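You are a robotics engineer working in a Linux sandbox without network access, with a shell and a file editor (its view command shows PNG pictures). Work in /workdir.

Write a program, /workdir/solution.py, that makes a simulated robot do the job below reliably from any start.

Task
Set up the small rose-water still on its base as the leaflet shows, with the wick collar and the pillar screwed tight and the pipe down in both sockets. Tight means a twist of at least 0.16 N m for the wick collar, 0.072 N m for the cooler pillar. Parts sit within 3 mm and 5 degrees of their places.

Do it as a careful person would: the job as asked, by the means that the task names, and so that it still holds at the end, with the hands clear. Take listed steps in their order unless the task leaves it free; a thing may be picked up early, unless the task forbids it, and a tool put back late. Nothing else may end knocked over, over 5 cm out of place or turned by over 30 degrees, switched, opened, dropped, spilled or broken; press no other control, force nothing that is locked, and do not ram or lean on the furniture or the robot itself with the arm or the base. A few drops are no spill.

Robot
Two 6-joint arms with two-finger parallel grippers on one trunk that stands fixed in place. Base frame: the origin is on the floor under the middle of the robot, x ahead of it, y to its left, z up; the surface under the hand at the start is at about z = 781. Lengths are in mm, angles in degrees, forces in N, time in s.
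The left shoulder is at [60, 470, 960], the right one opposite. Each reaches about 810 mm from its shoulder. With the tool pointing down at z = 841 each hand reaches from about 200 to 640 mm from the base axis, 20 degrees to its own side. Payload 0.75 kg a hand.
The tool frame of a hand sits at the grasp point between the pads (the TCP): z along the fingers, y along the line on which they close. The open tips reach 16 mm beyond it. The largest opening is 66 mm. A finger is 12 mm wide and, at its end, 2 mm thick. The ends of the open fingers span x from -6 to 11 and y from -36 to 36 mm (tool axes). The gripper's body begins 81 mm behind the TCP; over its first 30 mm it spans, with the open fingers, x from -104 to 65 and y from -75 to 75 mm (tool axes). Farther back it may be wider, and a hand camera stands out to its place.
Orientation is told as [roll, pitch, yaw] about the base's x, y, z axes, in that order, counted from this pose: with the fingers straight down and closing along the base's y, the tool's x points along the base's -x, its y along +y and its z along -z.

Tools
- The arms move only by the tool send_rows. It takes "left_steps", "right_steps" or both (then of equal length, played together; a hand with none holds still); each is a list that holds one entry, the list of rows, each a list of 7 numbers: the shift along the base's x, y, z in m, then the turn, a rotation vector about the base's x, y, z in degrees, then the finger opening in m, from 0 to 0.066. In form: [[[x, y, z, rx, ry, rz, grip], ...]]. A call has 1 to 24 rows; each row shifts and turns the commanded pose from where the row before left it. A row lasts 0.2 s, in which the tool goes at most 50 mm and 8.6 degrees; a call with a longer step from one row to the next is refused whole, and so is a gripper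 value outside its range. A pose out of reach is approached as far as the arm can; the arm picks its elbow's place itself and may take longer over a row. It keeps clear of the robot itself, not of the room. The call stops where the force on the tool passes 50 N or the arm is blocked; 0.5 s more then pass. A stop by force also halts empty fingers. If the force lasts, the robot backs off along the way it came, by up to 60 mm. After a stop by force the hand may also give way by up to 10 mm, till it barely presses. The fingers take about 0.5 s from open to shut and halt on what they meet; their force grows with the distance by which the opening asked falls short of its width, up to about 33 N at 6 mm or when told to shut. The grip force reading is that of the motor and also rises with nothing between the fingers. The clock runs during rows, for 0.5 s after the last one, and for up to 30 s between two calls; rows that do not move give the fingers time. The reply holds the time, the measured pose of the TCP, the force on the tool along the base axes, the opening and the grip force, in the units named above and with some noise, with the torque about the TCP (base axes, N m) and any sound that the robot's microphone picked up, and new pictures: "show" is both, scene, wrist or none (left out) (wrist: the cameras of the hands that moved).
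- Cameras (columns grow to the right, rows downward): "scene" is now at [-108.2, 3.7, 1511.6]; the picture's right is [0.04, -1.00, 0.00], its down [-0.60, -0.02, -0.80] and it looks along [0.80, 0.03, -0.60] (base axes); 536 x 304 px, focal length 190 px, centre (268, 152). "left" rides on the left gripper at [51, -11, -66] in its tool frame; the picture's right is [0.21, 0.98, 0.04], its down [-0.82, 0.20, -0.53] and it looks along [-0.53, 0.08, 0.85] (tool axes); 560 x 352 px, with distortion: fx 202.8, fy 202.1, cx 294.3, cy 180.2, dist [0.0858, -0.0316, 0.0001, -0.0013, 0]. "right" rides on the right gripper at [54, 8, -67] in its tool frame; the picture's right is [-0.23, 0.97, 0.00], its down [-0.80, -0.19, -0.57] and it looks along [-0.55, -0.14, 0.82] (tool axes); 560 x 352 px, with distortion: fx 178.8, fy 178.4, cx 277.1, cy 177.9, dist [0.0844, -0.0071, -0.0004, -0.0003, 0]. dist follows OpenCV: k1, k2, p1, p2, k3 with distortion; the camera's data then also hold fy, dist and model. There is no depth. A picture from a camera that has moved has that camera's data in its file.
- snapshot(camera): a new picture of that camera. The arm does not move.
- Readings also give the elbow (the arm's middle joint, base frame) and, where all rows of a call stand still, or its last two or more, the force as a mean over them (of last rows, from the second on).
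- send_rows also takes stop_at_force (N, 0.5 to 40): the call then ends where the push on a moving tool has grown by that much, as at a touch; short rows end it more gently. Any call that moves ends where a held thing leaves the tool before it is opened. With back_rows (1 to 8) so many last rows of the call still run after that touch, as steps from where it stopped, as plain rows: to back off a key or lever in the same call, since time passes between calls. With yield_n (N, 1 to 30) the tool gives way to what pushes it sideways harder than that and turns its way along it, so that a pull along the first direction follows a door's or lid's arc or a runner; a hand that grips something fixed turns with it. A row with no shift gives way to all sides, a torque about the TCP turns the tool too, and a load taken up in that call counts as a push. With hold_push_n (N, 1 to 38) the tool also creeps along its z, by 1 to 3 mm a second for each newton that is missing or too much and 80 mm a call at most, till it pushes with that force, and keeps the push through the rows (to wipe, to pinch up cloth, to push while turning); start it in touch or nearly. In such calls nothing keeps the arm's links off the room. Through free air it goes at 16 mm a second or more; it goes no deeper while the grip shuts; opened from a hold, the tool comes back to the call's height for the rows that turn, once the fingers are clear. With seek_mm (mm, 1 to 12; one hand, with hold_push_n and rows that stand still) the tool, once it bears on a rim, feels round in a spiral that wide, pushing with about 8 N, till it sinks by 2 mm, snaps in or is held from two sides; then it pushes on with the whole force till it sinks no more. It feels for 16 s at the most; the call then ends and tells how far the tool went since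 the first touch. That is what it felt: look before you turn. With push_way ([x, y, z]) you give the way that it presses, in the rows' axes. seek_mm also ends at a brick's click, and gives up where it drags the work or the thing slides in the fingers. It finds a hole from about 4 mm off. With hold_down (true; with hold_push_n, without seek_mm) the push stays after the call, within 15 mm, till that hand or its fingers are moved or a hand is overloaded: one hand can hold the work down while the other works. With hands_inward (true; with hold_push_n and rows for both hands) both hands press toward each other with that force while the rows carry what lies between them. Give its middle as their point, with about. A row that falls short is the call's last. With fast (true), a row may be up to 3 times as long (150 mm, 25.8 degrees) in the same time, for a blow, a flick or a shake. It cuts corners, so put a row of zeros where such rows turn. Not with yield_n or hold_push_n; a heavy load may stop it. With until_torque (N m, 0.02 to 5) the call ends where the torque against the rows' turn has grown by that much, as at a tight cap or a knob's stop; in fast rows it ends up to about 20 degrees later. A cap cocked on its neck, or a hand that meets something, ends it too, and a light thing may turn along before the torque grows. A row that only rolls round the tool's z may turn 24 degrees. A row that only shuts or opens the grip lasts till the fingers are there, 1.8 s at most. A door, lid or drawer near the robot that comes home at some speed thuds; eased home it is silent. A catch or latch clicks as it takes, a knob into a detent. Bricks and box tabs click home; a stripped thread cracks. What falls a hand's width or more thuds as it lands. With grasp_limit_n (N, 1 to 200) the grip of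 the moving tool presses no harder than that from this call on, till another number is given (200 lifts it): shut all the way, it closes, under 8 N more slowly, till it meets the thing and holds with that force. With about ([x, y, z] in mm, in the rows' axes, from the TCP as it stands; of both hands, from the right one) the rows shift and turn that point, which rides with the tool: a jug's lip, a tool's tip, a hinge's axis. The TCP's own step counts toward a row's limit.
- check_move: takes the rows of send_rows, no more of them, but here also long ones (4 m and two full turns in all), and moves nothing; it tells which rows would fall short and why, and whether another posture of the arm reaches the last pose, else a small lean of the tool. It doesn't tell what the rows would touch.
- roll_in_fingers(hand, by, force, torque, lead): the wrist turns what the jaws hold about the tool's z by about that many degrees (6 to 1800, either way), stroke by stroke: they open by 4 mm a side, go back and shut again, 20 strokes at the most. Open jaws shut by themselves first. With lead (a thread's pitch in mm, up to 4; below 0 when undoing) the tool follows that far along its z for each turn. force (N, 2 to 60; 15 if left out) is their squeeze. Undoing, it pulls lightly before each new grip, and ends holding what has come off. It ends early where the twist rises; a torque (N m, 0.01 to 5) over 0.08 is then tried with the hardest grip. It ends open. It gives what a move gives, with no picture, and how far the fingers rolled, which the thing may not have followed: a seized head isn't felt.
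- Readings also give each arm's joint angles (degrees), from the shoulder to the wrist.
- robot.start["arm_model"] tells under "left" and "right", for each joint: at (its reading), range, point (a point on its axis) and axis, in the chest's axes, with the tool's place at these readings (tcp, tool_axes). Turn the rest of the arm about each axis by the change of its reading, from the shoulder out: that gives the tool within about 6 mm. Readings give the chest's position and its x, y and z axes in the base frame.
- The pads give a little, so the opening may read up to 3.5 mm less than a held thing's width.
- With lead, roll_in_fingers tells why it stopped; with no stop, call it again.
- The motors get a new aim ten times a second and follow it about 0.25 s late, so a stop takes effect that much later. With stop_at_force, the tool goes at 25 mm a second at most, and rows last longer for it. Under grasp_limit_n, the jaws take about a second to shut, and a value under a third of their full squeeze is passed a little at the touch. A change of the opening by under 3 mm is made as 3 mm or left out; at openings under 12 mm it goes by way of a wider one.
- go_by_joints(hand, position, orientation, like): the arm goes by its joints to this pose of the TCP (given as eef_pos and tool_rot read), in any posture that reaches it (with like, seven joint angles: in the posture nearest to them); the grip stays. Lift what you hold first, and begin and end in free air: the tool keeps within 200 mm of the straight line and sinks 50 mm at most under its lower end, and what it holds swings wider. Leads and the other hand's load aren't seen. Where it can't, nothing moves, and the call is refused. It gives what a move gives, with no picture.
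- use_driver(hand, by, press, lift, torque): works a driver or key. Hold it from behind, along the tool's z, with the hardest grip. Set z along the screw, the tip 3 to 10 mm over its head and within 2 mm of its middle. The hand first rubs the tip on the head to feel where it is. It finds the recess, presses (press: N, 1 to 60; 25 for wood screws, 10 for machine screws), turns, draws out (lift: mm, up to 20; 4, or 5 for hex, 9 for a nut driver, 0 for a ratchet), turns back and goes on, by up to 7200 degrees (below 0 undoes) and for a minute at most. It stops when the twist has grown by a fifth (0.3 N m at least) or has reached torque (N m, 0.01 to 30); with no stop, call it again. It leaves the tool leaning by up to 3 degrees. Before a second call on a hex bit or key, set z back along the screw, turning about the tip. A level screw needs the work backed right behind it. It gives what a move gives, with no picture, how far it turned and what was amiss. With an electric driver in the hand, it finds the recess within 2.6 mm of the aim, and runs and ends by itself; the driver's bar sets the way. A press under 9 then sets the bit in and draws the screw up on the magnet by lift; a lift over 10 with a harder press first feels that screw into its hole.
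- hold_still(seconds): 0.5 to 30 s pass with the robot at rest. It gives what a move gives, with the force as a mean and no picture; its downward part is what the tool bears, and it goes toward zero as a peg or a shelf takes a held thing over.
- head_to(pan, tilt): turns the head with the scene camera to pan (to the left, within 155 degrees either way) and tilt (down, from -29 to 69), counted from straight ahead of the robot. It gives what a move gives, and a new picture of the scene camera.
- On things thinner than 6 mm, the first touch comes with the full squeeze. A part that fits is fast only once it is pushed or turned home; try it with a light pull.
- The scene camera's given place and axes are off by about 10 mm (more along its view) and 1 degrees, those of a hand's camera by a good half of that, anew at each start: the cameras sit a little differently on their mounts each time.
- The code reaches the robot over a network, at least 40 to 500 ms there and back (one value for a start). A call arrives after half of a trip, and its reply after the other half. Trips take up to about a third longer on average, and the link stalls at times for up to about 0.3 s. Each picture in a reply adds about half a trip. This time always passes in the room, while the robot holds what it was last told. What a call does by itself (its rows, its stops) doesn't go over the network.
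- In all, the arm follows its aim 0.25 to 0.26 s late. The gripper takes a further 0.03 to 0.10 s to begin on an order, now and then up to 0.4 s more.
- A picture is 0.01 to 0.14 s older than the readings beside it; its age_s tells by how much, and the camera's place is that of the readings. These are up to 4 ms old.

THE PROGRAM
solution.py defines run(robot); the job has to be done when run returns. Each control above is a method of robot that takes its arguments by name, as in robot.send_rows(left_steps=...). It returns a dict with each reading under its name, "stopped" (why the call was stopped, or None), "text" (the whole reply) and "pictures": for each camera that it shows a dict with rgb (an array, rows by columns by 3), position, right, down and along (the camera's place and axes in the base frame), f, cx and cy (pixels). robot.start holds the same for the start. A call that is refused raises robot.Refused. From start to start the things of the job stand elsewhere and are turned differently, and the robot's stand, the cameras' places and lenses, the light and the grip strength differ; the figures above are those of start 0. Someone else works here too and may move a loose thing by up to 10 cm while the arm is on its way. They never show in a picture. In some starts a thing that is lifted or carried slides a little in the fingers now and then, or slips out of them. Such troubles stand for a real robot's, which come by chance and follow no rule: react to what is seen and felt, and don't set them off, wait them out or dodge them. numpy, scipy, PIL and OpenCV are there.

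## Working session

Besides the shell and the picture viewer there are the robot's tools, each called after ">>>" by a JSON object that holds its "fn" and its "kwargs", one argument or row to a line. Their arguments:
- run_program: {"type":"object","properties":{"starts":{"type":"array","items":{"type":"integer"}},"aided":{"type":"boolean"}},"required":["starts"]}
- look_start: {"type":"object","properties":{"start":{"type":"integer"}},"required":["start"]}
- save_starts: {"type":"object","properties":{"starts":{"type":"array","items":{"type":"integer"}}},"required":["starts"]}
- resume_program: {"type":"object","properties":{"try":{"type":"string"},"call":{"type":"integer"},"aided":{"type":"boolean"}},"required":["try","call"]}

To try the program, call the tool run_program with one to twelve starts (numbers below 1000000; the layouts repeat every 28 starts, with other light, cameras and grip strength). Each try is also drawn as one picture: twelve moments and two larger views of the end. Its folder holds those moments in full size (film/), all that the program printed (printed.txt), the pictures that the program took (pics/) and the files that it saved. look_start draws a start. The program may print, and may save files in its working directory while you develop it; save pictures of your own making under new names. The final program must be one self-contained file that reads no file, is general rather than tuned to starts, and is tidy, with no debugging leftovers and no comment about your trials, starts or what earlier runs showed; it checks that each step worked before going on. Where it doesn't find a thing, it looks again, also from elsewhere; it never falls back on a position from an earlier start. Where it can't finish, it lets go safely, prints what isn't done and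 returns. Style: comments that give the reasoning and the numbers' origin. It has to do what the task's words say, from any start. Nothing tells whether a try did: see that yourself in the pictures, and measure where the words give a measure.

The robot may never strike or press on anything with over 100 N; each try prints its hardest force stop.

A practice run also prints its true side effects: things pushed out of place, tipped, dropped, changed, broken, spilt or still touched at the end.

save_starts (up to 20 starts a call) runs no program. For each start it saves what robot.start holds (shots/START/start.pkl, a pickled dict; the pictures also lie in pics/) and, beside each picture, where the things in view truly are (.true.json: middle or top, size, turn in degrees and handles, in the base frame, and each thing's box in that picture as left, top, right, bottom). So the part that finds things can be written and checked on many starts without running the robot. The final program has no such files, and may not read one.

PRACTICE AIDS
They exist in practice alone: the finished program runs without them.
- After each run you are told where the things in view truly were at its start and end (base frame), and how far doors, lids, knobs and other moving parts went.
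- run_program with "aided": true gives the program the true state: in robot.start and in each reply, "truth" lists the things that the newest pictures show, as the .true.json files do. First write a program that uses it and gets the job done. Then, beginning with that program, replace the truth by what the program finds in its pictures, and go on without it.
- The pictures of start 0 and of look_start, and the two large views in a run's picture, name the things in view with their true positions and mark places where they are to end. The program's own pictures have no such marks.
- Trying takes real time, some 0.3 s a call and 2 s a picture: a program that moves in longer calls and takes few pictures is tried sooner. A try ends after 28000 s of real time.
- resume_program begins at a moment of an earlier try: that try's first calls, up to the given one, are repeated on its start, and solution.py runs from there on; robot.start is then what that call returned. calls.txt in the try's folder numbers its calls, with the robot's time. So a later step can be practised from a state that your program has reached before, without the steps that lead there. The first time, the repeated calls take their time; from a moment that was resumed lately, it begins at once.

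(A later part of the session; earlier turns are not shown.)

```bash
cd /workdir; cat src/d_shapes.py src/e_fit.py
```

```text
# ======================================================================================
# The shapes of the parts
# ======================================================================================

def lathe(profile, frame=np.eye(4), sides=32):
    """Rings of points round the z axis of a frame. The profile lists (radius, height) from the foot up the
    outside and down the inside; a name in it gives the material from the point before it on."""
    rings, materials, material = [], [], None
    for entry in profile:
        if isinstance(entry, str):
            material = entry
        else:
            rings.append(about(2, (np.arange(sides) + 0.5) * 360 / sides) @ [entry[0], 0, entry[1]])
            materials.append(material)
    return transform(frame, np.array(rings)), materials[1:]


def block(material, low, high):
    size = np.subtract(high, low)
    frame = pose(np.add(low, high) / 2, np.diag(size * [0.5 ** 0.5, 0.5 ** 0.5, 0.5]))
    return lathe([material, (0, -1), (1, -1), (1, 1), (0, 1)], frame, 4)


def bent_tube(material, radius, half_span, height, bend, ends):
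    """An arch in the x-z plane, with its two legs ending at these heights."""
    frames = [pose([side * (half_span - bend), 0, height - bend], about(1, angle + 45 * side + 45)) @ pose([-bend, 0, 0])
              for side in (-1, 1) for angle in range(0, 91, 18)]
    frames = [pose([-half_span, 0, ends[0]])] + frames + [pose([half_span, 0, ends[1]], about(1, 180))]
    return np.vstack([lathe([(radius, 0)], frame, 16)[0] for frame in frames]), [material] * (len(frames) - 1)


def hidden(eye, points, triangles):
    """Which points lie behind any of these triangles."""
    a, b, c = (triangles - eye).transpose(1, 0, 2)
    planes = np.stack([np.cross(b, c), np.cross(c, a), np.cross(a, b)])
    volume = (a * planes[0]).sum(1)
    planes = (planes[:, volume < -1e-3] / volume[volume < -1e-3, None]).astype(np.float32)
    # A point is drawn a little toward the eye, so that its own faces do not hide it.
    shares = planes @ (points - eye - 2.5 * unit(points - eye)).T.astype(np.float32)
    return ((shares.min(0) >= 0) & (shares.sum(0) > 1)).any(0)


class Shape:
    """Triangles, points on the faces, and points on the edges between faces, with the normals on both sides."""

    def __init__(self, *pieces):
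        triangles, edges, skin = [], [], []
        for rings, materials in pieces:
            paint = 1 + np.unique(materials, return_inverse=True)[1][:, None, None]
            ahead = np.roll(rings, -1, 1)
            corners = rings[:-1], ahead[:-1], ahead[1:], rings[1:]
            normal = unit(np.cross(corners[2] - corners[0], corners[3] - corners[1]))
            face = np.concatenate([normal, np.broadcast_to(paint, normal[..., :1].shape)], -1)
            padded = np.concatenate([face[:1] * [1, 1, 1, -1], face, face[-1:] * [1, 1, 1, -1]])
            edges += [np.concatenate([rings, ahead, padded[:-1], padded[1:]], -1).reshape(-1, 14),
                      np.concatenate([rings[:-1], rings[1:], np.roll(face, 1, 1), face], -1).reshape(-1, 14)]
            triangles += [np.stack([corners[0], corners[k], corners[k + 1]], -2).reshape(-1, 3, 3) for k in (1, 2)]
            for a, b, c, d in zip(*(corner.reshape(-1, 3) for corner in corners)):
                grid = np.meshgrid(spaced(norm(b + c - a - d) / 2, 3), spaced(norm(d - a), 3))
                u, v = (share.reshape(-1, 1) for share in grid)
                skin.append((a + u * (b - a)) * (1 - v) + (d + u * (c - d)) * v)
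        self.triangles, self.skin, edges = np.vstack(triangles), np.vstack(skin), np.vstack(edges)
        edges = edges[norm(edges[:, 3:6] - edges[:, :3]) > 0.05]
        shares = [spaced(length, 2.5) for length in norm(edges[:, 3:6] - edges[:, :3])]
        counts = np.array([len(share) for share in shares])
        edges = np.repeat(edges, counts, 0)
        self.edge = edges[:, :3] + np.concatenate(shares)[:, None] * (edges[:, 3:6] - edges[:, :3])
        self.edge_step = (edges[:, 3:6] - edges[:, :3]) / np.repeat(counts, counts)[:, None]
        self.sides = edges[:, 6:9], edges[:, 10:13]
        # A crease or a change of material shows from any side; a gentle bend only where it is the skyline.
        self.sharp = (angle_between(*self.sides) > 38) | (edges[:, 9] != edges[:, 13])
        self.middle = (self.edge.min(0) + self.edge.max(0)) / 2
        self.radius = norm(self.edge - self.middle).max()
        self.round = len(pieces) == 1

    def outline(self, eye):
        """The edge points that show from an eye, unless something hides them, and the step from each to the next."""
        first, second = (((eye - self.edge) * normal).sum(1) > 0 for normal in self.sides)
        shows = (first != second) | (first & self.sharp)
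        return self.edge[shows], self.edge_step[shows]

    @lru_cache(maxsize=None)
    def sketch(self, x, y, z, octave):
        """64 points spread evenly over the outline as seen from this direction and 2 ** octave mm away, each
        followed by its neighbour along the edge. Every leading part of them is spread evenly too."""
        way = unit(np.array([x, y, z], float))
        eye = self.middle + 2.0 ** octave * way
        points, steps = self.outline(eye)
        length = np.cumsum(norm(np.cross(steps, way)))
        golden = (np.arange(200) * 0.618034 + way.sum()) % 1
        some = np.searchsorted(length, golden * length[-1])
        some = some[np.argsort(hidden(eye, points[some], self.triangles), kind="stable")[:64]]
        return np.stack([points[some], points[some] + unit(steps[some])], 1).astype(np.float32)


def spaced(length, step):
    count = int(length / step) + 1
    return (np.arange(count) + 0.5) / count


# Sizes are measured from close pictures of the kit. A kit as a whole may be some percent larger or smaller.
BOARD_TOP, BASE_TOP, BASE_HALF = 22.0, 20.0, np.array([159, 81.5])
BURNER_WELL, BOTTLE_WELL, STUD = (-72.3, 0.0), (91.3, 0.0), (91.3, 56.2)
EYE = np.array([0.0, 56.2, 27.3])      # the lower mouth of the drum's eye
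PIPE_HALF_SPAN, PIPE_HEIGHT, PIPE_STEP = 81.8, 74.0, 26.0
SHAPES = {
    "base": Shape(
        block("walnut", (*-BASE_HALF, 4), (*BASE_HALF, BASE_TOP)),
        block("label", (-2, -70, BASE_TOP), (80, -52.4, BASE_TOP + 0.4)),
        lathe(["brass", (54.1, 0), (54.1, 8.2), (52, 8.2), (50.1, 5), (50.1, 0)], pose([*BURNER_WELL, BASE_TOP])),
        lathe(["white", (29.1, 0.7), (26.3, 0.7)], pose([*BURNER_WELL, BASE_TOP])),
        lathe(["white", (24.3, 0.7), (21.3, 0.7)], pose([*BOTTLE_WELL, BASE_TOP])),
        lathe(["brass", (2.7, 0), (2.7, 12.6), (0, 12.6)], pose([*STUD, BASE_TOP]), 12)),
    "burner": Shape(lathe(["brass", (0, 0), (25, 0), (25, 22.2), (22.8, 24.8), (9.9, 25.7), (9.9, 35), (7.5, 35),
                           (7.5, 27), (0, 27)])),
    "collar": Shape(lathe(["steel", (0, 11), (10, 11), (10, 0), (14.3, 0), (14.3, 13), (3.9, 15.2), (3.9, 20.7),
                           (2.8, 20.7), "white", (2.8, 25.5), (0, 25.5)])),
    "ring": Shape(lathe(["iron", (45, 0), (48.7, 0), (48.7, 68.3), (45, 68.3), (45, 0)])),
    "pot": Shape(lathe(["copper", (0, 0), (42.6, 0), (42.6, 7.6), (49.9, 7.6), (53.7, 21.7), (55.5, 33.2), "brass",
                        (55.5, 34.6), "copper", (50, 47), (43.5, 57), (31, 64.6), (28.2, 67.2), (28.2, 84.6),
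                        (25.4, 84.6), "steel", (24.6, 67), "dark", (21.2, 67), (0, 20)])),
    "basket": Shape(lathe(["steel", (0, 0), (18.1, 0), (20.7, 3.4), (20.7, 29), (23.7, 29), (23.7, 31.9), (20.2, 31.9),
                           "petal", (19, 28.5), (2.3, 26.4), "steel", (2.3, 46), (5.6, 46), (5.6, 58.8), (0, 58.8)])),
    "head": Shape(lathe(["copper", (0, 0), (22.7, 0), (22.7, 9.6), (29.8, 9.6), (29.8, 11.6), (25, 11.6), (34.3, 23.1),
                         (37.6, 31), (37.5, 35), (35, 40), (22.7, 52.3), (10.7, 63.6), "brass", (10.7, 80.8),
                         (7.7, 80.8), (5.5, 77.4), "dark", (5.5, 62), (0, 62)])),
    "pillar": Shape(lathe(["brass", (0, 0), (8.3, 0), (8.3, 8.1), "walnut", (8.3, 123.5), "brass", (8.3, 131),
                           "walnut", (4.6, 131), (4.6, 158.5), (2.7, 161.7), (0, 161.7)], sides=20)),
    "bottle": Shape(lathe(["glass", (0, 0), (20, 0), (20, 16.8), "white", (20, 36.7), "glass", (20, 44.7), (16.2, 52.6),
                           (9.8, 59.5), (9.8, 66), (11.2, 74.5), (7.8, 74.5), (7.8, 59.5)])),
    "funnel": Shape(lathe(["brass", (3.4, 0), (4.2, 0), (5.9, 5.9), (5.9, 15.6), (9.7, 15.6), (20.7, 30.4), (20.7, 39.7),
                           (20.2, 39.7), (20.2, 30.6), (5.3, 17), "dark", (3.4, 0)])),
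    "drum": Shape(
        lathe(["brass", (0, 0), (3.5, 0), (3.5, 13.3), "copper", (28, 13.3), (28, 18.3), "brass", (28, 20.1), "copper",
               (28, 61.7), "brass", (28, 63.5), "copper", (28, 69), (10.7, 71.5), "brass", (10.7, 86.8), (7.6, 86.8),
               (5.5, 83.7), "dark", (5.5, 68), (0, 68)]),
        lathe(["brass", (4.9, 0), (9.4, 0), (9.4, 27), (4.9, 27), "dark", (4.9, 0)], pose(EYE), 20),
        block("brass", (-2, 28, 32), (2, 47, 50))),
    "pipe": Shape(
        bent_tube("copper", 4.7, PIPE_HALF_SPAN, PIPE_HEIGHT, 22, (PIPE_STEP, 0)),
        lathe(["leather", (4.7, -24.3), (8.7, -24.3), (8.7, 24.3), (4.7, 24.3)], pose([0, 0, PIPE_HEIGHT], about(1, 90)), 20)),
    # On the board the pipe's ends differ only in this: the short leg stands in a post, the long one is bare.
    "pipe ends": Shape(lathe(["pine", (9.3, 17.5), (9.3, 44), (5.5, 44)], pose([-PIPE_HALF_SPAN, 0, 0])),
                       lathe(["copper", (4.7, 17.5), (4.7, 44)], pose([PIPE_HALF_SPAN, 0, 0]))),
    # In the air they differ by this stretch of the long leg.
    "pipe tip": Shape(lathe(["copper", (0, 0), (4.7, 0), (4.7, PIPE_STEP - 3)], pose([PIPE_HALF_SPAN, 0, 0]))),
    # Only its knob tells a basket in the pot from the rings of an empty neck.
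    "basket knob": Shape(lathe(["steel", (2.3, 34), (2.3, 46), (5.6, 46), (5.6, 58.8), (0, 58.8)])),
}
# ======================================================================================
# Fitting shapes to the edges in pictures
# ======================================================================================

class Thing:
    def __init__(self, name, frame, scale=1.0):
        self.name, self.shape, self.scale = name, SHAPES[name], scale
        self.carrier, self.local = None, frame

    @property
    def frame(self):
        return self.carrier.frame @ self.local if self.carrier else self.local

    @frame.setter
    def frame(self, frame):
        self.local = inverse(self.carrier.frame) @ frame if self.carrier else frame

    def ride_on(self, carrier):
        """From now on this thing goes where the carrier goes."""
        frame, self.carrier = self.frame, carrier
        self.frame = frame

    def goes_with(self, other):
        return self is other or bool(self.carrier and self.carrier.goes_with(other))

    @property
    def root(self):
        """The lowest thing of the stack that this one is part of."""
        return self.carrier.root if isinstance(self.carrier, Thing) else self

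    def at(self, points):
        frame = self.frame
        return (self.scale * np.asarray(points, float)) @ frame[:3, :3].T + frame[:3, 3]

    @property
    def middle(self):
        return self.at(self.shape.middle)


def edge_code(pixels, normals):
    """Place and direction of edge points in one vector; 15 degrees weigh as much as a pixel and a half."""
    return np.c_[pixels, 3 * (normals[:, 0] ** 2 - normals[:, 1] ** 2), 6 * normals[:, 0] * normals[:, 1]]


def picture_edges(rgb):
    """Ridges of the colour gradient, to a fraction of a pixel: places, normals and strengths."""
    smooth = cv2.GaussianBlur(rgb.astype(np.float32), None, 0.6)
    gx, gy = (cv2.Scharr(smooth, -1, *order, scale=1 / 32) for order in ((1, 0), (0, 1)))
    xx, xy, yy = ((a * b).mean(2) for a, b in ((gx, gx), (gx, gy), (gy, gy)))
    strength = np.sqrt((xx + yy) / 2 + np.hypot((xx - yy) / 2, xy))
    rows, columns = np.nonzero(strength > 3)
    angle = np.arctan2(2 * xy, xx - yy)[rows, columns] / 2
    normals, pixels = np.c_[np.cos(angle), np.sin(angle)], np.c_[columns, rows]
    before, here, after = (ndimage.map_coordinates(strength.T, (pixels + k * normals).T, order=1) for k in (-1, 0, 1))
    ridge = (here > before) & (here >= after)
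    offset = (after - before)[ridge] / (4 * here - 2 * before - 2 * after)[ridge]
    return pixels[ridge] + offset[:, None] * normals[ridge], normals[ridge], here[ridge]


DIRECTIONS = 12


def edge_evidence(rgb):
    """For each direction and pixel, how much nearer an edge of that direction is than chance has it there."""
    pixels, normals, strength = picture_edges(rgb)
    columns, rows = np.clip(np.rint(pixels), 0, np.array(rgb.shape[1::-1]) - 1).astype(int).T
    evidence = np.zeros((DIRECTIONS,) + rgb.shape[:2], np.float32)
    for k, layer in enumerate(evidence):
        off = wrap(2 * (heading(normals) - k * 180 / DIRECTIONS)) / 2
        layer[rows, columns] = np.minimum(strength / 10, 1) * np.exp(-(off / 20) ** 4)
        layer[:] = cv2.GaussianBlur(cv2.dilate(layer, np.ones((3, 3))), None, 0.6)
        layer -= cv2.blur(layer, (21, 21))
    return (100 * evidence).astype(np.int8)


def visible_outline(thing, view, others=()):
    """The edge points in sight of a thing and of what rides on it (in its own frame), their normals in the
    picture, and their lengths in pixels."""
    ends = []
    for member in (member for member in (thing, *others) if member.goes_with(thing)):
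        local, step = member.shape.outline(transform(inverse(member.frame), view.eye[None])[0] / member.scale)
        pairs = member.at(np.stack([local - step / 2, local + step / 2], 1))[view.sees(member.at(local))]
        for other in (thing, *others):
            ways = other.middle - view.eye, member.middle - view.eye
            if np.radians(angle_between(*ways)) < 1.3 * (other.shape.radius / norm(ways[0])
                                                         + member.shape.radius / norm(ways[1])):
                pairs = pairs[~hidden(view.eye, pairs.mean(1), other.at(other.shape.triangles))]
        ends.append(pairs)
    ends = np.vstack(ends)
    along = view.pixels(ends[:, 1]) - view.pixels(ends[:, 0])
    return (transform(inverse(thing.frame), ends.mean(1)) / thing.scale, unit(along)[:, ::-1] * [1, -1],
            np.minimum(norm(along), 3))


def fit(thing, views, spread, others=(), pivot=None, axes=np.eye(3), tolerance=3.0):
    """Draw the thing's outline onto the nearest edges of the pictures. `spread` is how far its shift (3),
    its turn about the pivot (3) and its size (in percent) may be off. Returns the share of the outline that
    the pictures bear out, and the outline's length in pixels."""
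    pivot = thing.shape.middle if pivot is None else pivot
    axes = block_diag(axes, axes, 1)
    stiffness = axes * np.maximum(spread, 1e-3) ** -2.0 @ axes.T
    total, matched, length = np.zeros(7), 0, 0
    for step in range(12):
        if step % 6 == 0:
            outlines = [(view, *visible_outline(thing, view, others)) for view in views]
        width = max(0.6, tolerance * 0.75 ** step)
        normal, pull, matched, length = stiffness, -stiffness @ total, 0, 0
        for view, local, across, weight in outlines:
            points = thing.at(local)
            pixels = view.pixels(points)
            tree, strength = view.edges
            distance, index = tree.query(edge_code(pixels, across))
            slope = ((view.pixels(points + 0.1 * np.eye(3)[:, None]) - pixels) * across).sum(-1).T / 0.1
            lever = points - thing.at(pivot)
            slope = np.c_[slope, np.radians(np.cross(lever, slope)), (lever * slope).sum(1) / 100]
            trust = weight * np.minimum(strength[index] / 10, 1) / (1 + (distance / width / 1.5) ** 2) ** 2
            # Neighbouring pixels share their errors, so about ten count as one measurement.
            weighted = slope.T * trust / (10 * width ** 2)
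            normal = normal + weighted @ slope
            pull = pull + weighted @ ((tree.data[index, :2] - pixels) * across).sum(1)
            matched += weight @ ((distance < 1.6) * np.minimum(strength[index] / 6, 1))
            length += weight.sum()
        change = np.linalg.solve(normal, pull)
        total += change
        place, rot = thing.at(pivot) + change[:3], turn(change[3:6]) @ thing.frame[:3, :3]
        thing.scale *= 1 + change[6] / 100
        thing.frame = pose(place - rot @ pivot * thing.scale, rot)
    return matched / max(length, 1), length


def edge_support(view, pairs):
    """The evidence for short edges, given by their two ends in the camera's frame, and which of them are in sight."""
    pixels = view.lens(pairs)
    rows, columns = cells_of(view.free, pixels[..., 0, :])
    across = np.rint((heading(pixels[..., 1, :] - pixels[..., 0, :]) + 90) * DIRECTIONS / 180).astype(int)
    free = view.free[rows, columns]
    return view.evidence[across % DIRECTIONS, rows, columns] * free / np.float32(100), free


def likeness(thing, frames, views, count=64):
    """For each frame, the mean evidence along the outlines that the thing would show there. It is quick and
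    coarse: 0.25 to 0.5 for the true frame, and mostly under 0.15 for a chance likeness."""
    total, seen = np.zeros(len(frames)), np.zeros(len(frames))
    rots = frames[:, :3, :3]
    middles = frames[:, :3, 3] + rots @ thing.shape.middle * thing.scale
    for view in views:
        some = np.nonzero(view.sees(middles) | (norm(middles - view.eye) < 150 + thing.shape.radius))[0]
        if not len(some):
            continue
        eye = np.einsum("nij,ni->nj", rots[some], view.eye - middles[some])
        cells = np.rint(np.c_[5 * unit(eye), np.log2(np.clip(norm(eye), 100, 300))]).astype(int)
        _, first, kind = np.unique(cells @ 12 ** np.arange(4), return_index=True, return_inverse=True)
        local = np.array([thing.shape.sketch(*cell)[:count].reshape(-1, 3).T for cell in cells[first]])[kind]
        placed = (inverse(view.frame)[:3] @ frames[some]).astype(np.float32)
        points = placed[..., :3] * np.float32(thing.scale) @ local + placed[..., 3:]
        evidence, free = edge_support(view, np.swapaxes(points, 1, 2).reshape(-1, count, 2, 3))
        weight = 300 / np.maximum(norm(eye), 150)       # near views tell more
        total[some] += weight * evidence.mean(1)
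        seen[some] += weight * free.mean(1)
    return total / (seen + 0.25 * len(views) ** 0.5)    # a glimpse does not count in full


def likeliest(thing, frames, views, count, keep):
    return frames[np.argsort(-likeness(thing, frames, views, count), kind="stable")[:max(keep, 1)]]


def shake(thing, views, reach, pivot=None, axes=np.eye(3), tries=400):
    """Put the thing at the likeliest of many random frames within a reach of shifts (3) and turns (3)."""
    pivot = thing.shape.middle if pivot is None else pivot
    for share, count in ((1, tries), (0.3, 150)):
        steps = RANDOM.uniform(-share, share, (count, 6)) * reach * (np.arange(count) > 0)[:, None]
        place = thing.at(pivot)
        frames = pose(place + steps[:, :3] @ axes.T, turn(steps[:, 3:] @ axes.T)) @ pose(-place) @ thing.frame
        thing.frame = likeliest(thing, frames, views, 64, 1)[0]


def match(thing, views, spread, reach, others=(), pivot=None, axes=np.eye(3)):
    """As fit(), but if a frame farther off, within `reach`, fits clearly better, then that one is taken."""
    first = thing.frame
    near, near_frame = fit(thing, views, [*spread, 0], others, pivot, axes), thing.frame
    thing.frame = first
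    shake(thing, views, reach, pivot, axes, 400 + 2400 // len(views))
    if norm(thing.at(thing.shape.edge) - transform(near_frame, thing.scale * thing.shape.edge)).max() > 1.5:
        far = fit(thing, views, [*spread, 0], others, pivot, axes)
        if far[0] > near[0] + 0.04 + 25 / max(far[1], 1):      # a short outline matches by chance more easily
            return far
    thing.frame = near_frame
    return near
```

```bash
cd /workdir; cat src/f_scene.py src/g_room.py
```

```text
# ======================================================================================
# Finding the things on the table
# ======================================================================================

class Seat:
    """Where a part belongs in the frame of the part that bears it, how far it goes down into or over that,
    and which of its own points lead the way. A screwed part goes the last `thread` mm by turning."""

    def __init__(self, parent, place, depth, tips=((0, 0, 0),), thread=0.0, pitch=0.0, torque=0.0):
        self.parent, self.place, self.depth, self.tips = parent, np.array(place, float), depth, np.array(tips, float)
        self.lead, self.thread, self.pitch, self.torque = self.tips.mean(0), thread, pitch, torque


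SEATS = {       # in the leaflet's order
    "burner": Seat("base", (*BURNER_WELL, 13), 8.7),
    "collar": Seat("burner", (0, 0, 26.3), 8.7, thread=6.7, pitch=2.0, torque=0.16),
    "ring": Seat("base", (*BURNER_WELL, 20.6), 8.2),
    "pot": Seat("ring", (0, 0, 60.3), 7.6),
    "basket": Seat("pot", (0, 0, 38.5), 46.1),
    "head": Seat("pot", (0, 0, 75), 9.6),
    "pillar": Seat("base", (*STUD, 20.3), 12.6, thread=4.1, pitch=1.0, torque=0.072),
    "bottle": Seat("base", (*BOTTLE_WELL, 13), 8.7),
    "funnel": Seat("bottle", (0, 0, 58.9), 15.6),
    "drum": Seat("pillar", (0, -EYE[1], 102.5), 31.9, [EYE]),
    "pipe": Seat("base", (9.5, 0, 194.5), 17, [(-PIPE_HALF_SPAN, 0, PIPE_STEP), (PIPE_HALF_SPAN, 0, 0)]),
}
SNUG = ("pillar", "drum", "pipe")       # these have about a millimetre of play
COVERS = {"burner": "ring", "collar": "ring", "ring": "pot", "basket": "pot", "pillar": "drum"}
HOLE_DEPTHS = {"drum": 12.0, "pillar": 18.0, "pipe": 18.0, "funnel": 16.0}    # these stand in holes of their board
GRID_STEP = 6.0       # the edge evidence forgives about 3 mm at the distance of the survey pictures
TABLE_GRID = np.mgrid[230:830:GRID_STEP, -780:780:GRID_STEP].reshape(2, -1).T     # all that the hands can reach
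SURE = 0.33           # share of the outline: true fits have 0.4 to 0.9, false ones seldom over 0.25
# Over an empty seat a false fit may reach 0.35, and most parts that are there show 0.55 or more. Three are fainter.
PRESENT = {**dict.fromkeys(SEATS, 0.42), "base": SURE, "burner": SURE, "collar": SURE, "basket": 0.27}


def merit(share, length):
    """How strongly a fit speaks for its frame, or against it. What is out of sight says nothing."""
    return length * (share - SURE)


def spots_near(centre, reach, height):
    return np.insert(TABLE_GRID[norm(TABLE_GRID - centre[:2]) < reach], 2, height, axis=1)


def lying_turns(shape):
    """The turns in which a shape can lie: those in which its centre of mass is lower than in the turns nearby."""
    tilt, roll = np.meshgrid(np.arange(0, 181, 3), [0] if shape.round else np.arange(0, 360, 10))
    rots = about(1, tilt.ravel()) @ about(2, roll.ravel())
    ups = rots[:, 2]
    areas = norm(np.cross(*np.swapaxes(np.diff(shape.triangles, axis=1), 0, 1)))
    corners = np.unique(shape.triangles.reshape(-1, 3), axis=0) - areas @ shape.triangles.mean(1) / areas.sum()
    heights = -(ups @ corners.T).min(1).round(3)
    nearby = cKDTree(ups).query_ball_point(ups, 0.12 if shape.round else 0.3, return_sorted=True)
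    return [rots[k] for k, near in enumerate(nearby) if near[heights[near].argmin()] == k and ups[k, 2] < 0.99]


class Slab:
    """A board, or the plate of the base: the frame in the middle of its top, and half its length and width."""

    def __init__(self, frame, half):
        self.frame, self.half = frame, half

    def beyond(self, points):
        local = (points - self.frame[:3, 3]) @ self.frame[:3, :3]
        return np.concatenate([np.abs(local[..., :2]) - self.half, local[..., 2:]], -1)

    def distance(self, points):
        beyond = self.beyond(points)
        return norm(np.maximum(beyond, 0)) + np.minimum(beyond.max(-1), 0)


def find_board(views, spots, top):
    """The rectangle round these spots, at this height, whose sides show best."""
    yaws, margins = np.arange(0, 360, 1.5), np.arange(12, 130, 2)
    outward, along = np.moveaxis(about(2, yaws)[..., :2], -1, 0)
    offsets = (outward @ spots.T).max(1)[:, None] + margins
    stretch = np.linspace((along @ spots.T).min(1), (along @ spots.T).max(1), 10).T
    points = offsets[..., None, None] * outward[:, None, None] + (stretch[..., None] * along[:, None])[:, None]
    pairs = np.stack([points, points + along[:, None, None]], -2) + top * UP
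    shows = sum(edge_support(view, transform(inverse(view.frame), pairs).astype(np.float32))[0].sum(-1)
                for view in views)
    sides = shows.max(1).reshape(4, -1).sum(0).argmax() + len(yaws) // 4 * np.arange(4)
    # Of several clear edges the nearest is the board's own.
    clear = np.minimum(shows[sides], 0.6 * shows[sides].max(1, keepdims=True))
    high, low = offsets[sides, clear.argmax(1)].reshape(2, 2) + 2
    return Slab(pose(rot=about(2, yaws[sides[0]])) @ pose([*(high - low) / 2, top]), (high + low) / 2)


class Scene:
    def __init__(self):
        self.things, self.lost, self.boards, self.clutter = {}, set(), [], np.zeros((0, 3))
        self.table, self.front, self.scale = None, None, 1.0

    def others(self, thing):
        """All other things whose places are known."""
        return [other for other in self.things.values()
                if other is not thing and not any(other.goes_with(lost) for lost in self.lost - {thing})]

    def slabs(self):
        base = self.things["base"]
        return self.boards + [Slab(moved(base.frame, self.scale * BASE_TOP * UP), self.scale * BASE_HALF)]

    def ground(self, spots, margin=0.0):
        """The points of the table or the slabs at these spots, with the slabs made larger by a margin."""
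        points = np.c_[spots, np.full(len(spots), self.table)]
        for slab in self.slabs():
            points[slab.beyond(points)[:, :2].max(1) < margin, 2] = slab.frame[2, 3]
        return points

    def seat(self, name):
        """The frame that a part is to have. Round parts on the base take their bearing from it."""
        seat, base = SEATS[name], self.things["base"]
        parent = self.things[seat.parent]
        place, rot = parent.frame[:3, 3], (base if parent.goes_with(base) else parent).frame[:3, :3]
        if name == "pipe" and self.seated("drum"):
            first, second = self.things["head"].at(72 * UP), self.things["drum"].at(78 * UP)      # in the sockets
            return pose([*(first + second)[:2] / 2, base.at(seat.place)[2]], about(2, heading(second - first)))
        return pose(place, rot) @ pose(self.scale * seat.place)

    def bearers(self, thing):
        return [self.things[name] for name in (("head", "drum") if thing.name == "pipe" else (SEATS[thing.name].parent,))]

    def seated(self, name):
        return self.things[name].carrier is self.things[SEATS[name].parent]

    def misfit(self, name):
        """How far a part is beside its seat, above it, and turned from it."""
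        thing, lead = self.things[name], self.scale * SEATS[name].lead
        frame = pose(-lead) @ inverse(self.seat(name)) @ thing.frame @ pose(lead)
        angle = angle_between(frame[:3, 2], UP) if thing.shape.round else norm(turn_vector(frame[:3, :3]))
        return norm(frame[:2, 3]), frame[2, 3], angle

    def covered(self, thing):
        """A part inside or under others shows too little to be judged, and it cannot have left."""
        return thing.name in COVERS and self.seated(thing.name) and self.seated(COVERS[thing.name])

    def gone(self, thing, views):
        """Whether these pictures show the thing's place well, and nothing like it there."""
        before = thing.local
        share, length = fit(thing, views, [1.5, 1.5, 1.5, 0, 0, 0, 0], self.others(thing))
        thing.local = before
        if length > 150 and share < 0.35: dbg("   gone?", thing.name, round(share, 2), round(length))  # dbg
        return length > 150 and share < 0.55 * SURE

    def overlaps(self, thing):
        """Whether the thing shares its room with another part, as it does when taken for one that looks alike."""
        skins = [other.at(other.shape.skin) for other in self.others(thing)
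                 if other.name != "base" and not other.goes_with(thing) and norm(other.middle - thing.middle) < 150]
        return bool(skins) and np.mean(cKDTree(np.vstack(skins)).query(thing.at(thing.shape.skin[::7]))[0] < 4) > 0.12

    def sunk(self, thing):
        """Whether the thing would have to reach down into the table or a slab. Only upright parts fit into holes."""
        points = thing.at(thing.shape.skin)
        return thing.frame[2, 2] < 0.9 and np.mean((self.ground(points[:, :2], -8) - points)[:, 2] > 5) > 0.08

    def search(self, thing, views, spots, turns=(np.eye(3),)):
        """Put a thing where it matches best, resting on one of these spots in one of these turns with any yaw.
        Tells whether that match is a sure one."""
        middle, frames = thing.scale * thing.shape.middle, []
        for rot in turns:
            edge = (thing.scale * thing.shape.edge - middle) @ rot.T
            places = spots - edge[:, 2].min() * UP
            any_yaw = thing.shape.round and abs(rot[2, 2]) > 0.99
            for yaw in [0] if any_yaw else np.arange(0, 360, np.degrees(1.5 * GRID_STEP / norm(edge[:, :2]).max())):
                frames.append(likeliest(thing, pose(places, about(2, yaw) @ rot) @ pose(-middle), views,
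                                        3 + 40 // len(views), len(spots) // (15 if any_yaw else 100)))
        return self.settle(thing, views, np.vstack(frames))

    def settle(self, thing, views, frames):
        """Refine the likeliest of these frames, and leave the thing in the first one that proves a sure match."""
        middle = thing.scale * thing.shape.middle
        frames = likeliest(thing, likeliest(thing, frames, views, 20, 600), views, 64, 600)
        found = []
        while len(frames) and len(found) < 6:
            thing.frame = frames[0]
            lean = 0 if thing.frame[2, 2] > 0.99 else 8
            if lean:       # it may be propped on an edge
                for angle in (25, 12, 8):
                    shake(thing, views, [angle / 3, angle / 3, angle / 2, angle, angle, angle], tries=700)
            shake(thing, views, [4, 4, 3, lean, lean, 300 / thing.shape.radius], tries=200)
            if not thing.shape.round:
                thing.frame = likeliest(thing, thing.frame @ pose(rot=about(2, np.arange(0, 360, 3))), views, 64, 1)[0]
            shake(thing, views, [2, 2, 2, lean, lean, 150 / thing.shape.radius], tries=200)
            found.append(thing.frame)
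            frames = frames[(norm((frames - frames[0])[:, :3] @ [*middle, 1]) > 20)
                            | (angle_between(frames[:, :3, 2], frames[0, :3, 2]) > 35)]
        for frame in likeliest(thing, np.array(found), views, 64, 6):
            thing.frame, lean = frame, 0 if frame[2, 2] > 0.99 else 4
            share = fit(thing, views, [2, 2, 2, lean, lean, 3, 0], self.others(thing))[0]
            dbg("   found?", thing.name, thing.middle.round(), angle_between(thing.frame[:3, 2], UP).round(), likeness(thing, thing.frame[None], views).round(2), round(share, 2), self.overlaps(thing))
            sure = share > SURE and share * likeness(thing, thing.frame[None], views) > 0.08
            if sure and not self.overlaps(thing) and not self.sunk(thing):
                return True
        return False

    def find(self, thing, views, rivals=()):
        """Look all over the table for a thing, however it may stand or lie, and else for where it is caught on its seat.
        `rivals` are frames in which it already matches fairly."""
        self.lost.add(thing)
        trials = [(spots_near(thing.middle, 260, self.table), [np.eye(3)])]
        if thing.name != "base":
            spots = np.unique(np.vstack([self.ground(TABLE_GRID, margin) for margin in (-15, 15)]), axis=0)
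            trials = [(spots, [np.eye(3)]), (spots, lying_turns(thing.shape))]
            if thing.name in HOLE_DEPTHS:
                trials.append((spots[spots[:, 2] > self.table] - HOLE_DEPTHS[thing.name] * UP, [np.eye(3)]))
        found = [*rivals, *(thing.frame for spots, turns in trials if self.search(thing, views, spots, turns))]
        if not found and thing.name in SEATS:
            steps = RANDOM.uniform([-15, -15, -3, -30, -30, -30], [15, 15, SEATS[thing.name].depth + 5, 30, 30, 30], (15000, 6))
            middle = pose(thing.scale * thing.shape.middle)
            frames = self.seat(thing.name) @ middle @ pose(steps[:, :3], turn(steps[:, 3:])) @ inverse(middle)
            found = [thing.frame] if self.settle(thing, views, likeliest(thing, frames, views, 6, 2000)) else []
        if found:
            # A plain underside matches more easily than a top with faint details, and most things stay upright.
            found = np.array(found)
            thing.frame = found[np.argmax(likeness(thing, found, views) * np.where(found[:, 2, 2] > 0.99, 1.35, 1))]
            self.lost.remove(thing)

    def turn_pipe(self, clue, views):
        """Take the pipe to be the other way round if this detail of it then shows clearly better."""
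        pipe = self.things["pipe"]
        frames = pipe.frame @ pose(rot=about(2, [0, 180]))
        kept, turned = (merit(*fit(Thing(clue, frame, self.scale), views, [1, 1, 0.5, 0, 0, 0, 0], self.others(pipe)))
                        for frame in frames)
        dbg("   ends", round(kept), round(turned))
        pipe.frame = frames[int(turned > kept + 10)]

    def explore(self, views, landmarks):
        """Find the table's height, the size of the kit, the boards and the parts on them."""
        self.things = {name: Thing(name, np.eye(4)) for name in ("base", *SEATS)}
        self.lost, self.boards = set(self.things.values()), []
        # Most landmarks lie on the table or on the boards. The table is near 781, give or take 1 cm for the
        # robot's stand and as much for the calibration.
        levels = np.arange(758.0, 805)
        heights = landmarks[norm(landmarks[:, :2] - [450, 0]) < 550, 2] - levels[:, None]
        self.table = levels[sum(np.exp(-((heights - top) / 3) ** 2) for top in (0, BASE_TOP, BOARD_TOP)).sum(1).argmax()]
        base = self.things["base"]
        for base.scale in (1.0, 0.97, 1.03):
            if self.search(base, views, spots_near([530, 0], 260, self.table)):
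                break
        else:
            raise Failure("the base is nowhere to be seen")
        for _ in range(2):
            fit(base, views, [2, 2, 3, 0, 0, 2, 3])
        self.table, self.scale = base.frame[2, 3], base.scale
        self.lost.remove(base)
        for thing in self.lost:
            thing.scale = self.scale
        for group in (("pot", "ring", "head", "burner", "basket"), ("pillar", "bottle", "drum", "pipe", "collar")):
            places = []
            for thing in map(self.things.get, group):
                height = self.table + BOARD_TOP - HOLE_DEPTHS.get(thing.name, 0)
                area = (np.mean(places, 0), 260) if places else (base.middle, 700)
                if self.search(thing, views, spots_near(*area, height)):
                    self.lost.remove(thing)
                    places.append(thing.frame[:3, 3])
            if len(places) < 3:
                raise Failure(f"the board of the {group[0]} is nowhere to be seen")
            self.boards.append(find_board(views, np.array(places), self.table + self.scale * BOARD_TOP))
        self.turn_pipe("pipe ends", views)
        for thing in [thing for thing in self.things.values() if thing in self.lost]:
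            self.find(thing, views)
        self.front = min(thing.middle[0] for thing in self.others(None))
        skins = cKDTree(np.vstack([thing.at(thing.shape.skin) for thing in self.others(None)]))
        landmarks = landmarks[(landmarks[:, 2] > self.table + 35) & (skins.query(landmarks)[0] > 30)]
        # A lone landmark in the air is a false match.
        self.clutter = landmarks[(norm(landmarks - landmarks[:, None]) < 45).sum(1) >= 3]

    def review(self, views, arms):
        """Check all things that no hand has against new pictures, and search for those that are gone."""
        things, faint = [thing for thing in self.things.values() if thing.carrier not in arms], {}
        for thing in (thing for thing in things if thing.root not in self.lost):
            before, lean, yaw = thing.frame, 0 if thing.name == "base" else 2, 0 if thing.shape.round else 3
            spread = np.array([2, 2, 2, lean, lean, yaw])
            share, length = match(thing, views, spread, 5 * spread, self.others(thing), axes=before[:3, :3])
            dbg("   review", thing.name, round(share, 2), round(length), difference(thing.frame, before).round(1))
            judged = length > 150 and not self.covered(thing)
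            if judged and share < max(PRESENT[thing.name], SURE):
                self.lost.add(thing)
                faint[thing] = [thing.frame] * bool(share > SURE)
            # The close look at a part in its seat counts for more than these far ones, unless it has clearly moved.
            if judged and share > SURE and (not thing.carrier or norm(difference(thing.frame, before)) > 8):
                thing.ride_on(None)
            else:
                thing.frame = before
        for thing in (thing for thing in things if thing in self.lost):
            thing.ride_on(None)
            self.find(thing, views, faint.get(thing, ()))
        if self.things["base"] in self.lost:
            raise Failure("the base is nowhere to be seen")
# ======================================================================================
# Room for the arms
# ======================================================================================

def ball_row(first, last, count):
    return np.linspace(first, last, count)


# The hand as balls (x, y, z, radius) in its tool frame: the fingers' rail, the small camera, the large
# one with its mount, and the wrist motor; then one finger by its edges and its core, with y counted from its pad.
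HAND_BALLS = np.vstack([ball_row((x, -62, -90, 20), (x, 62, -90, 20), 6) for x in (-20, 10)]
                       + [ball_row((52, 0, -80, 21), (35, 0, -105, 25), 2),
                          ball_row((-90, 0, -119, 37), (-50, 0, -125, 30), 2),
                          ball_row((0, 0, -125, 42), (0, 0, -200, 45), 3)])
FINGER_BALLS = np.vstack([ball_row((2.5 + 2.5 * side, 1, 15, 1), (2 + 24 * side, y, -56, 5), 11)
                          for side in (-1, 1) for y in (10, 27)] + [ball_row((2.5, 6, -5, 3), (2, 18.5, -56, 10), 8)])
JOINT_LIMITS = np.array([[-70, -60, 21, -162, 15, -162], [110, 66.5, 165, 162, 120, 162]])    # plans leave room to correct


def within_limits(q):
    return ((q > JOINT_LIMITS[0]) & (q < JOINT_LIMITS[1])).all(-1)


def tool_balls(gap):
    return np.vstack([HAND_BALLS] + [(FINGER_BALLS + [0, gap / 2, 0, 0]) * [1, side, 1, 1] for side in (-1, 1)])


def arm_balls(arm, q, balls):
    """Centres and radii of the forearm's balls and of these balls that ride on the tool."""
    elbow, wrist, _ = forward(arm.hand, q + arm.errors[:6])
    forearm = np.stack(np.linspace(elbow, wrist, 7), -2)
    return (np.concatenate([forearm, transform(true_tool(arm.hand, arm.errors, q), balls[:, :3])], -2),
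            np.r_[np.full(7, 42.0), balls[:, 3]])


def ball_gap(first, second):
    """The least distance between two sets of balls; either may come in batches."""
    a, b = first[0].astype(np.float32), second[0].astype(np.float32)
    gaps = -2 * a @ np.swapaxes(b, -1, -2)
    gaps += (a * a).sum(-1)[..., None] + 1
    gaps += (b * b).sum(-1)[..., None, :]
    return (np.sqrt(gaps, out=gaps) - (first[1][:, None] + second[1]).astype(np.float32)).min((-1, -2))


def load_balls(thing, tool):
    points = transform(inverse(tool), thing.at(thing.shape.skin))
    points = points[np.unique(np.rint(points / 14), axis=0, return_index=True)[1]]
    return np.c_[points, np.full(len(points), 3.0)]


def hand_and_load(arm):
    return np.vstack([tool_balls(arm.gap)] + ([load_balls(arm.load, arm.tool)] if arm.load else []))


def inward(arm, tool):
    return unit((shoulder(arm.hand) - tool[:3, 3]) * [1, 1, 0])


PARKED = np.array([0.0, -22, 100, 0, 85, 0])
CLUTTER_SIZE = 22.0       # how far a foreign thing is taken to reach beyond the landmarks on it


class Room:
    """What an arm has to keep clear of: the table with its boards, the things, the clutter, the other arm."""

    def __init__(self, scene, arm, taken=None, other_at=None):
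        self.arm, self.load, self.table, self.slabs = arm, taken or arm.load, scene.table, scene.slabs()
        self.carried = [thing for thing in scene.others(None) if thing.goes_with(arm)]
        skins = [thing.at(thing.shape.skin) for thing in scene.others(None)
                 if thing not in self.carried and not thing.goes_with(taken)]
        centres, radii = arm_balls(arm.other, arm.other.q if other_at is None else other_at, tool_balls(arm.other.gap))
        self.other = centres[radii > 10], radii[radii > 10]
        self.trees = [(cKDTree(np.vstack(skins), balanced_tree=False, compact_nodes=False), 0.0),
                      (cKDTree(scene.clutter), CLUTTER_SIZE), (cKDTree(centres[radii <= 10]), 3.0)]
        corners = np.array([(slab.frame @ [*slab.half * (x, y), 0, 1])[:2]
                            for slab in self.slabs for x in (-1, 1) for y in (-1, 1)])
        self.fence = ConvexHull(np.vstack([corners, corners * [0, 1]])).equations       # round the kit and the robot

    def distance(self, points, enough):
        return np.min([points[..., 2] - self.table] + [slab.distance(points) for slab in self.slabs]
                      + [tree.query(points, distance_upper_bound=enough + size)[0] - size for tree, size in self.trees], 0)

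    def clearance(self, q, balls, enough=25.0):
        centres, radii = arm_balls(self.arm, q, balls)
        gaps = [(self.distance(centres[..., group, :], radii[group].max() + enough) - radii[group]).min(-1)
                for group in (radii <= 10, radii > 10)]
        # Beside and behind the kit stand baskets and bowls, some 80 mm high, that are too plain to give landmarks.
        # The hand's body keeps away from there, but as that is a guess, it never quite bars a pose.
        body = centres[..., radii > 10, :]
        outside = (body[..., :2] @ self.fence[:, :2].T + self.fence[:, 2]).max(-1)
        guess = (np.maximum(65 - outside, body[..., 2] - self.table - 80) - radii[radii > 10]).min(-1)
        gaps += [np.maximum(guess, 3 + guess / 50), ball_gap((centres, radii), self.other)]
        return np.minimum(np.min(gaps, 0), enough)

    def route(self, goal):
        """Stations of a free way to a posture: straight if possible, else drawn back or lifted at either end.
        With them comes the share of the wanted margin that the way keeps."""
        arm = self.arm
        balls = np.vstack([tool_balls(max(arm.gap, arm.opening))] + [load_balls(thing, arm.tool) for thing in self.carried])
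        ends = np.array([arm.wanted, goal])
        tools = true_tool(arm.hand, arm.errors, ends)
        # The margin is small at the ends, so that a hand can leave a tight spot. It grows to 25 mm on the way,
        # where the arm is fast and strays most.
        least = np.clip(self.clearance(ends, balls) - 1, [-np.inf, 0], 4)

        def retreats(q, tool):
            ways = np.array([UP, inward(arm, tool), -tool[:3, 2]])
            shifts = [(50, 0, 0), (10, 0, 70), (40, 60, 0), (110, 20, 0), (40, 0, 130), (80, 140, 0), (170, 70, 0),
                      (250, 100, 0)] @ ways
            return [q, *filter(within_limits, arm.joints_for(moved(tool, shifts))), np.r_[q[0], PARKED[1:]]]

        def spare(a, b):
            way = np.linspace(a, b, int(np.abs((b - a) * [1, 1, 1, .4, .4, .3]).max() / 0.4) + 2)
            away = [norm(difference(true_tool(arm.hand, arm.errors, way), tool) * [1, 1, 1, 2, 2, 2]) for tool in tools]
            margin = np.minimum((least[:, None] + 0.2 * np.array(away)).min(0), 25)
            some = (margin < 18) | (np.arange(len(way)) % 4 == 0)
            gaps = self.clearance(way[some], balls) - margin[some]
            return 1 + (gaps / (1.5 + 0.8 * np.maximum(margin[some], 0))).min(initial=0)

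        outs, ins = ([(q, spare(end, q)) for q in retreats(end, tool)] for end, tool in zip(ends, tools))
        ways = sorted(((np.array([arm.wanted, a, b, goal]), min(x, y)) for a, x in outs for b, y in ins),
                      key=lambda way: np.abs(np.diff(way[0], axis=0)).max(1).sum())
        best, most = None, 0.0
        for way, room in ways:
            if room > most + 0.04 and (room := min(room, spare(way[1], way[2]))) > most + 0.04:
                best, most = way[1:], room
        if most < 0.8: dbg("   route", round(most, 2), least.round(1))  # dbg
        if best is None:
            raise Failure(f"the {arm.hand} arm has no free way")
        return best, most
```

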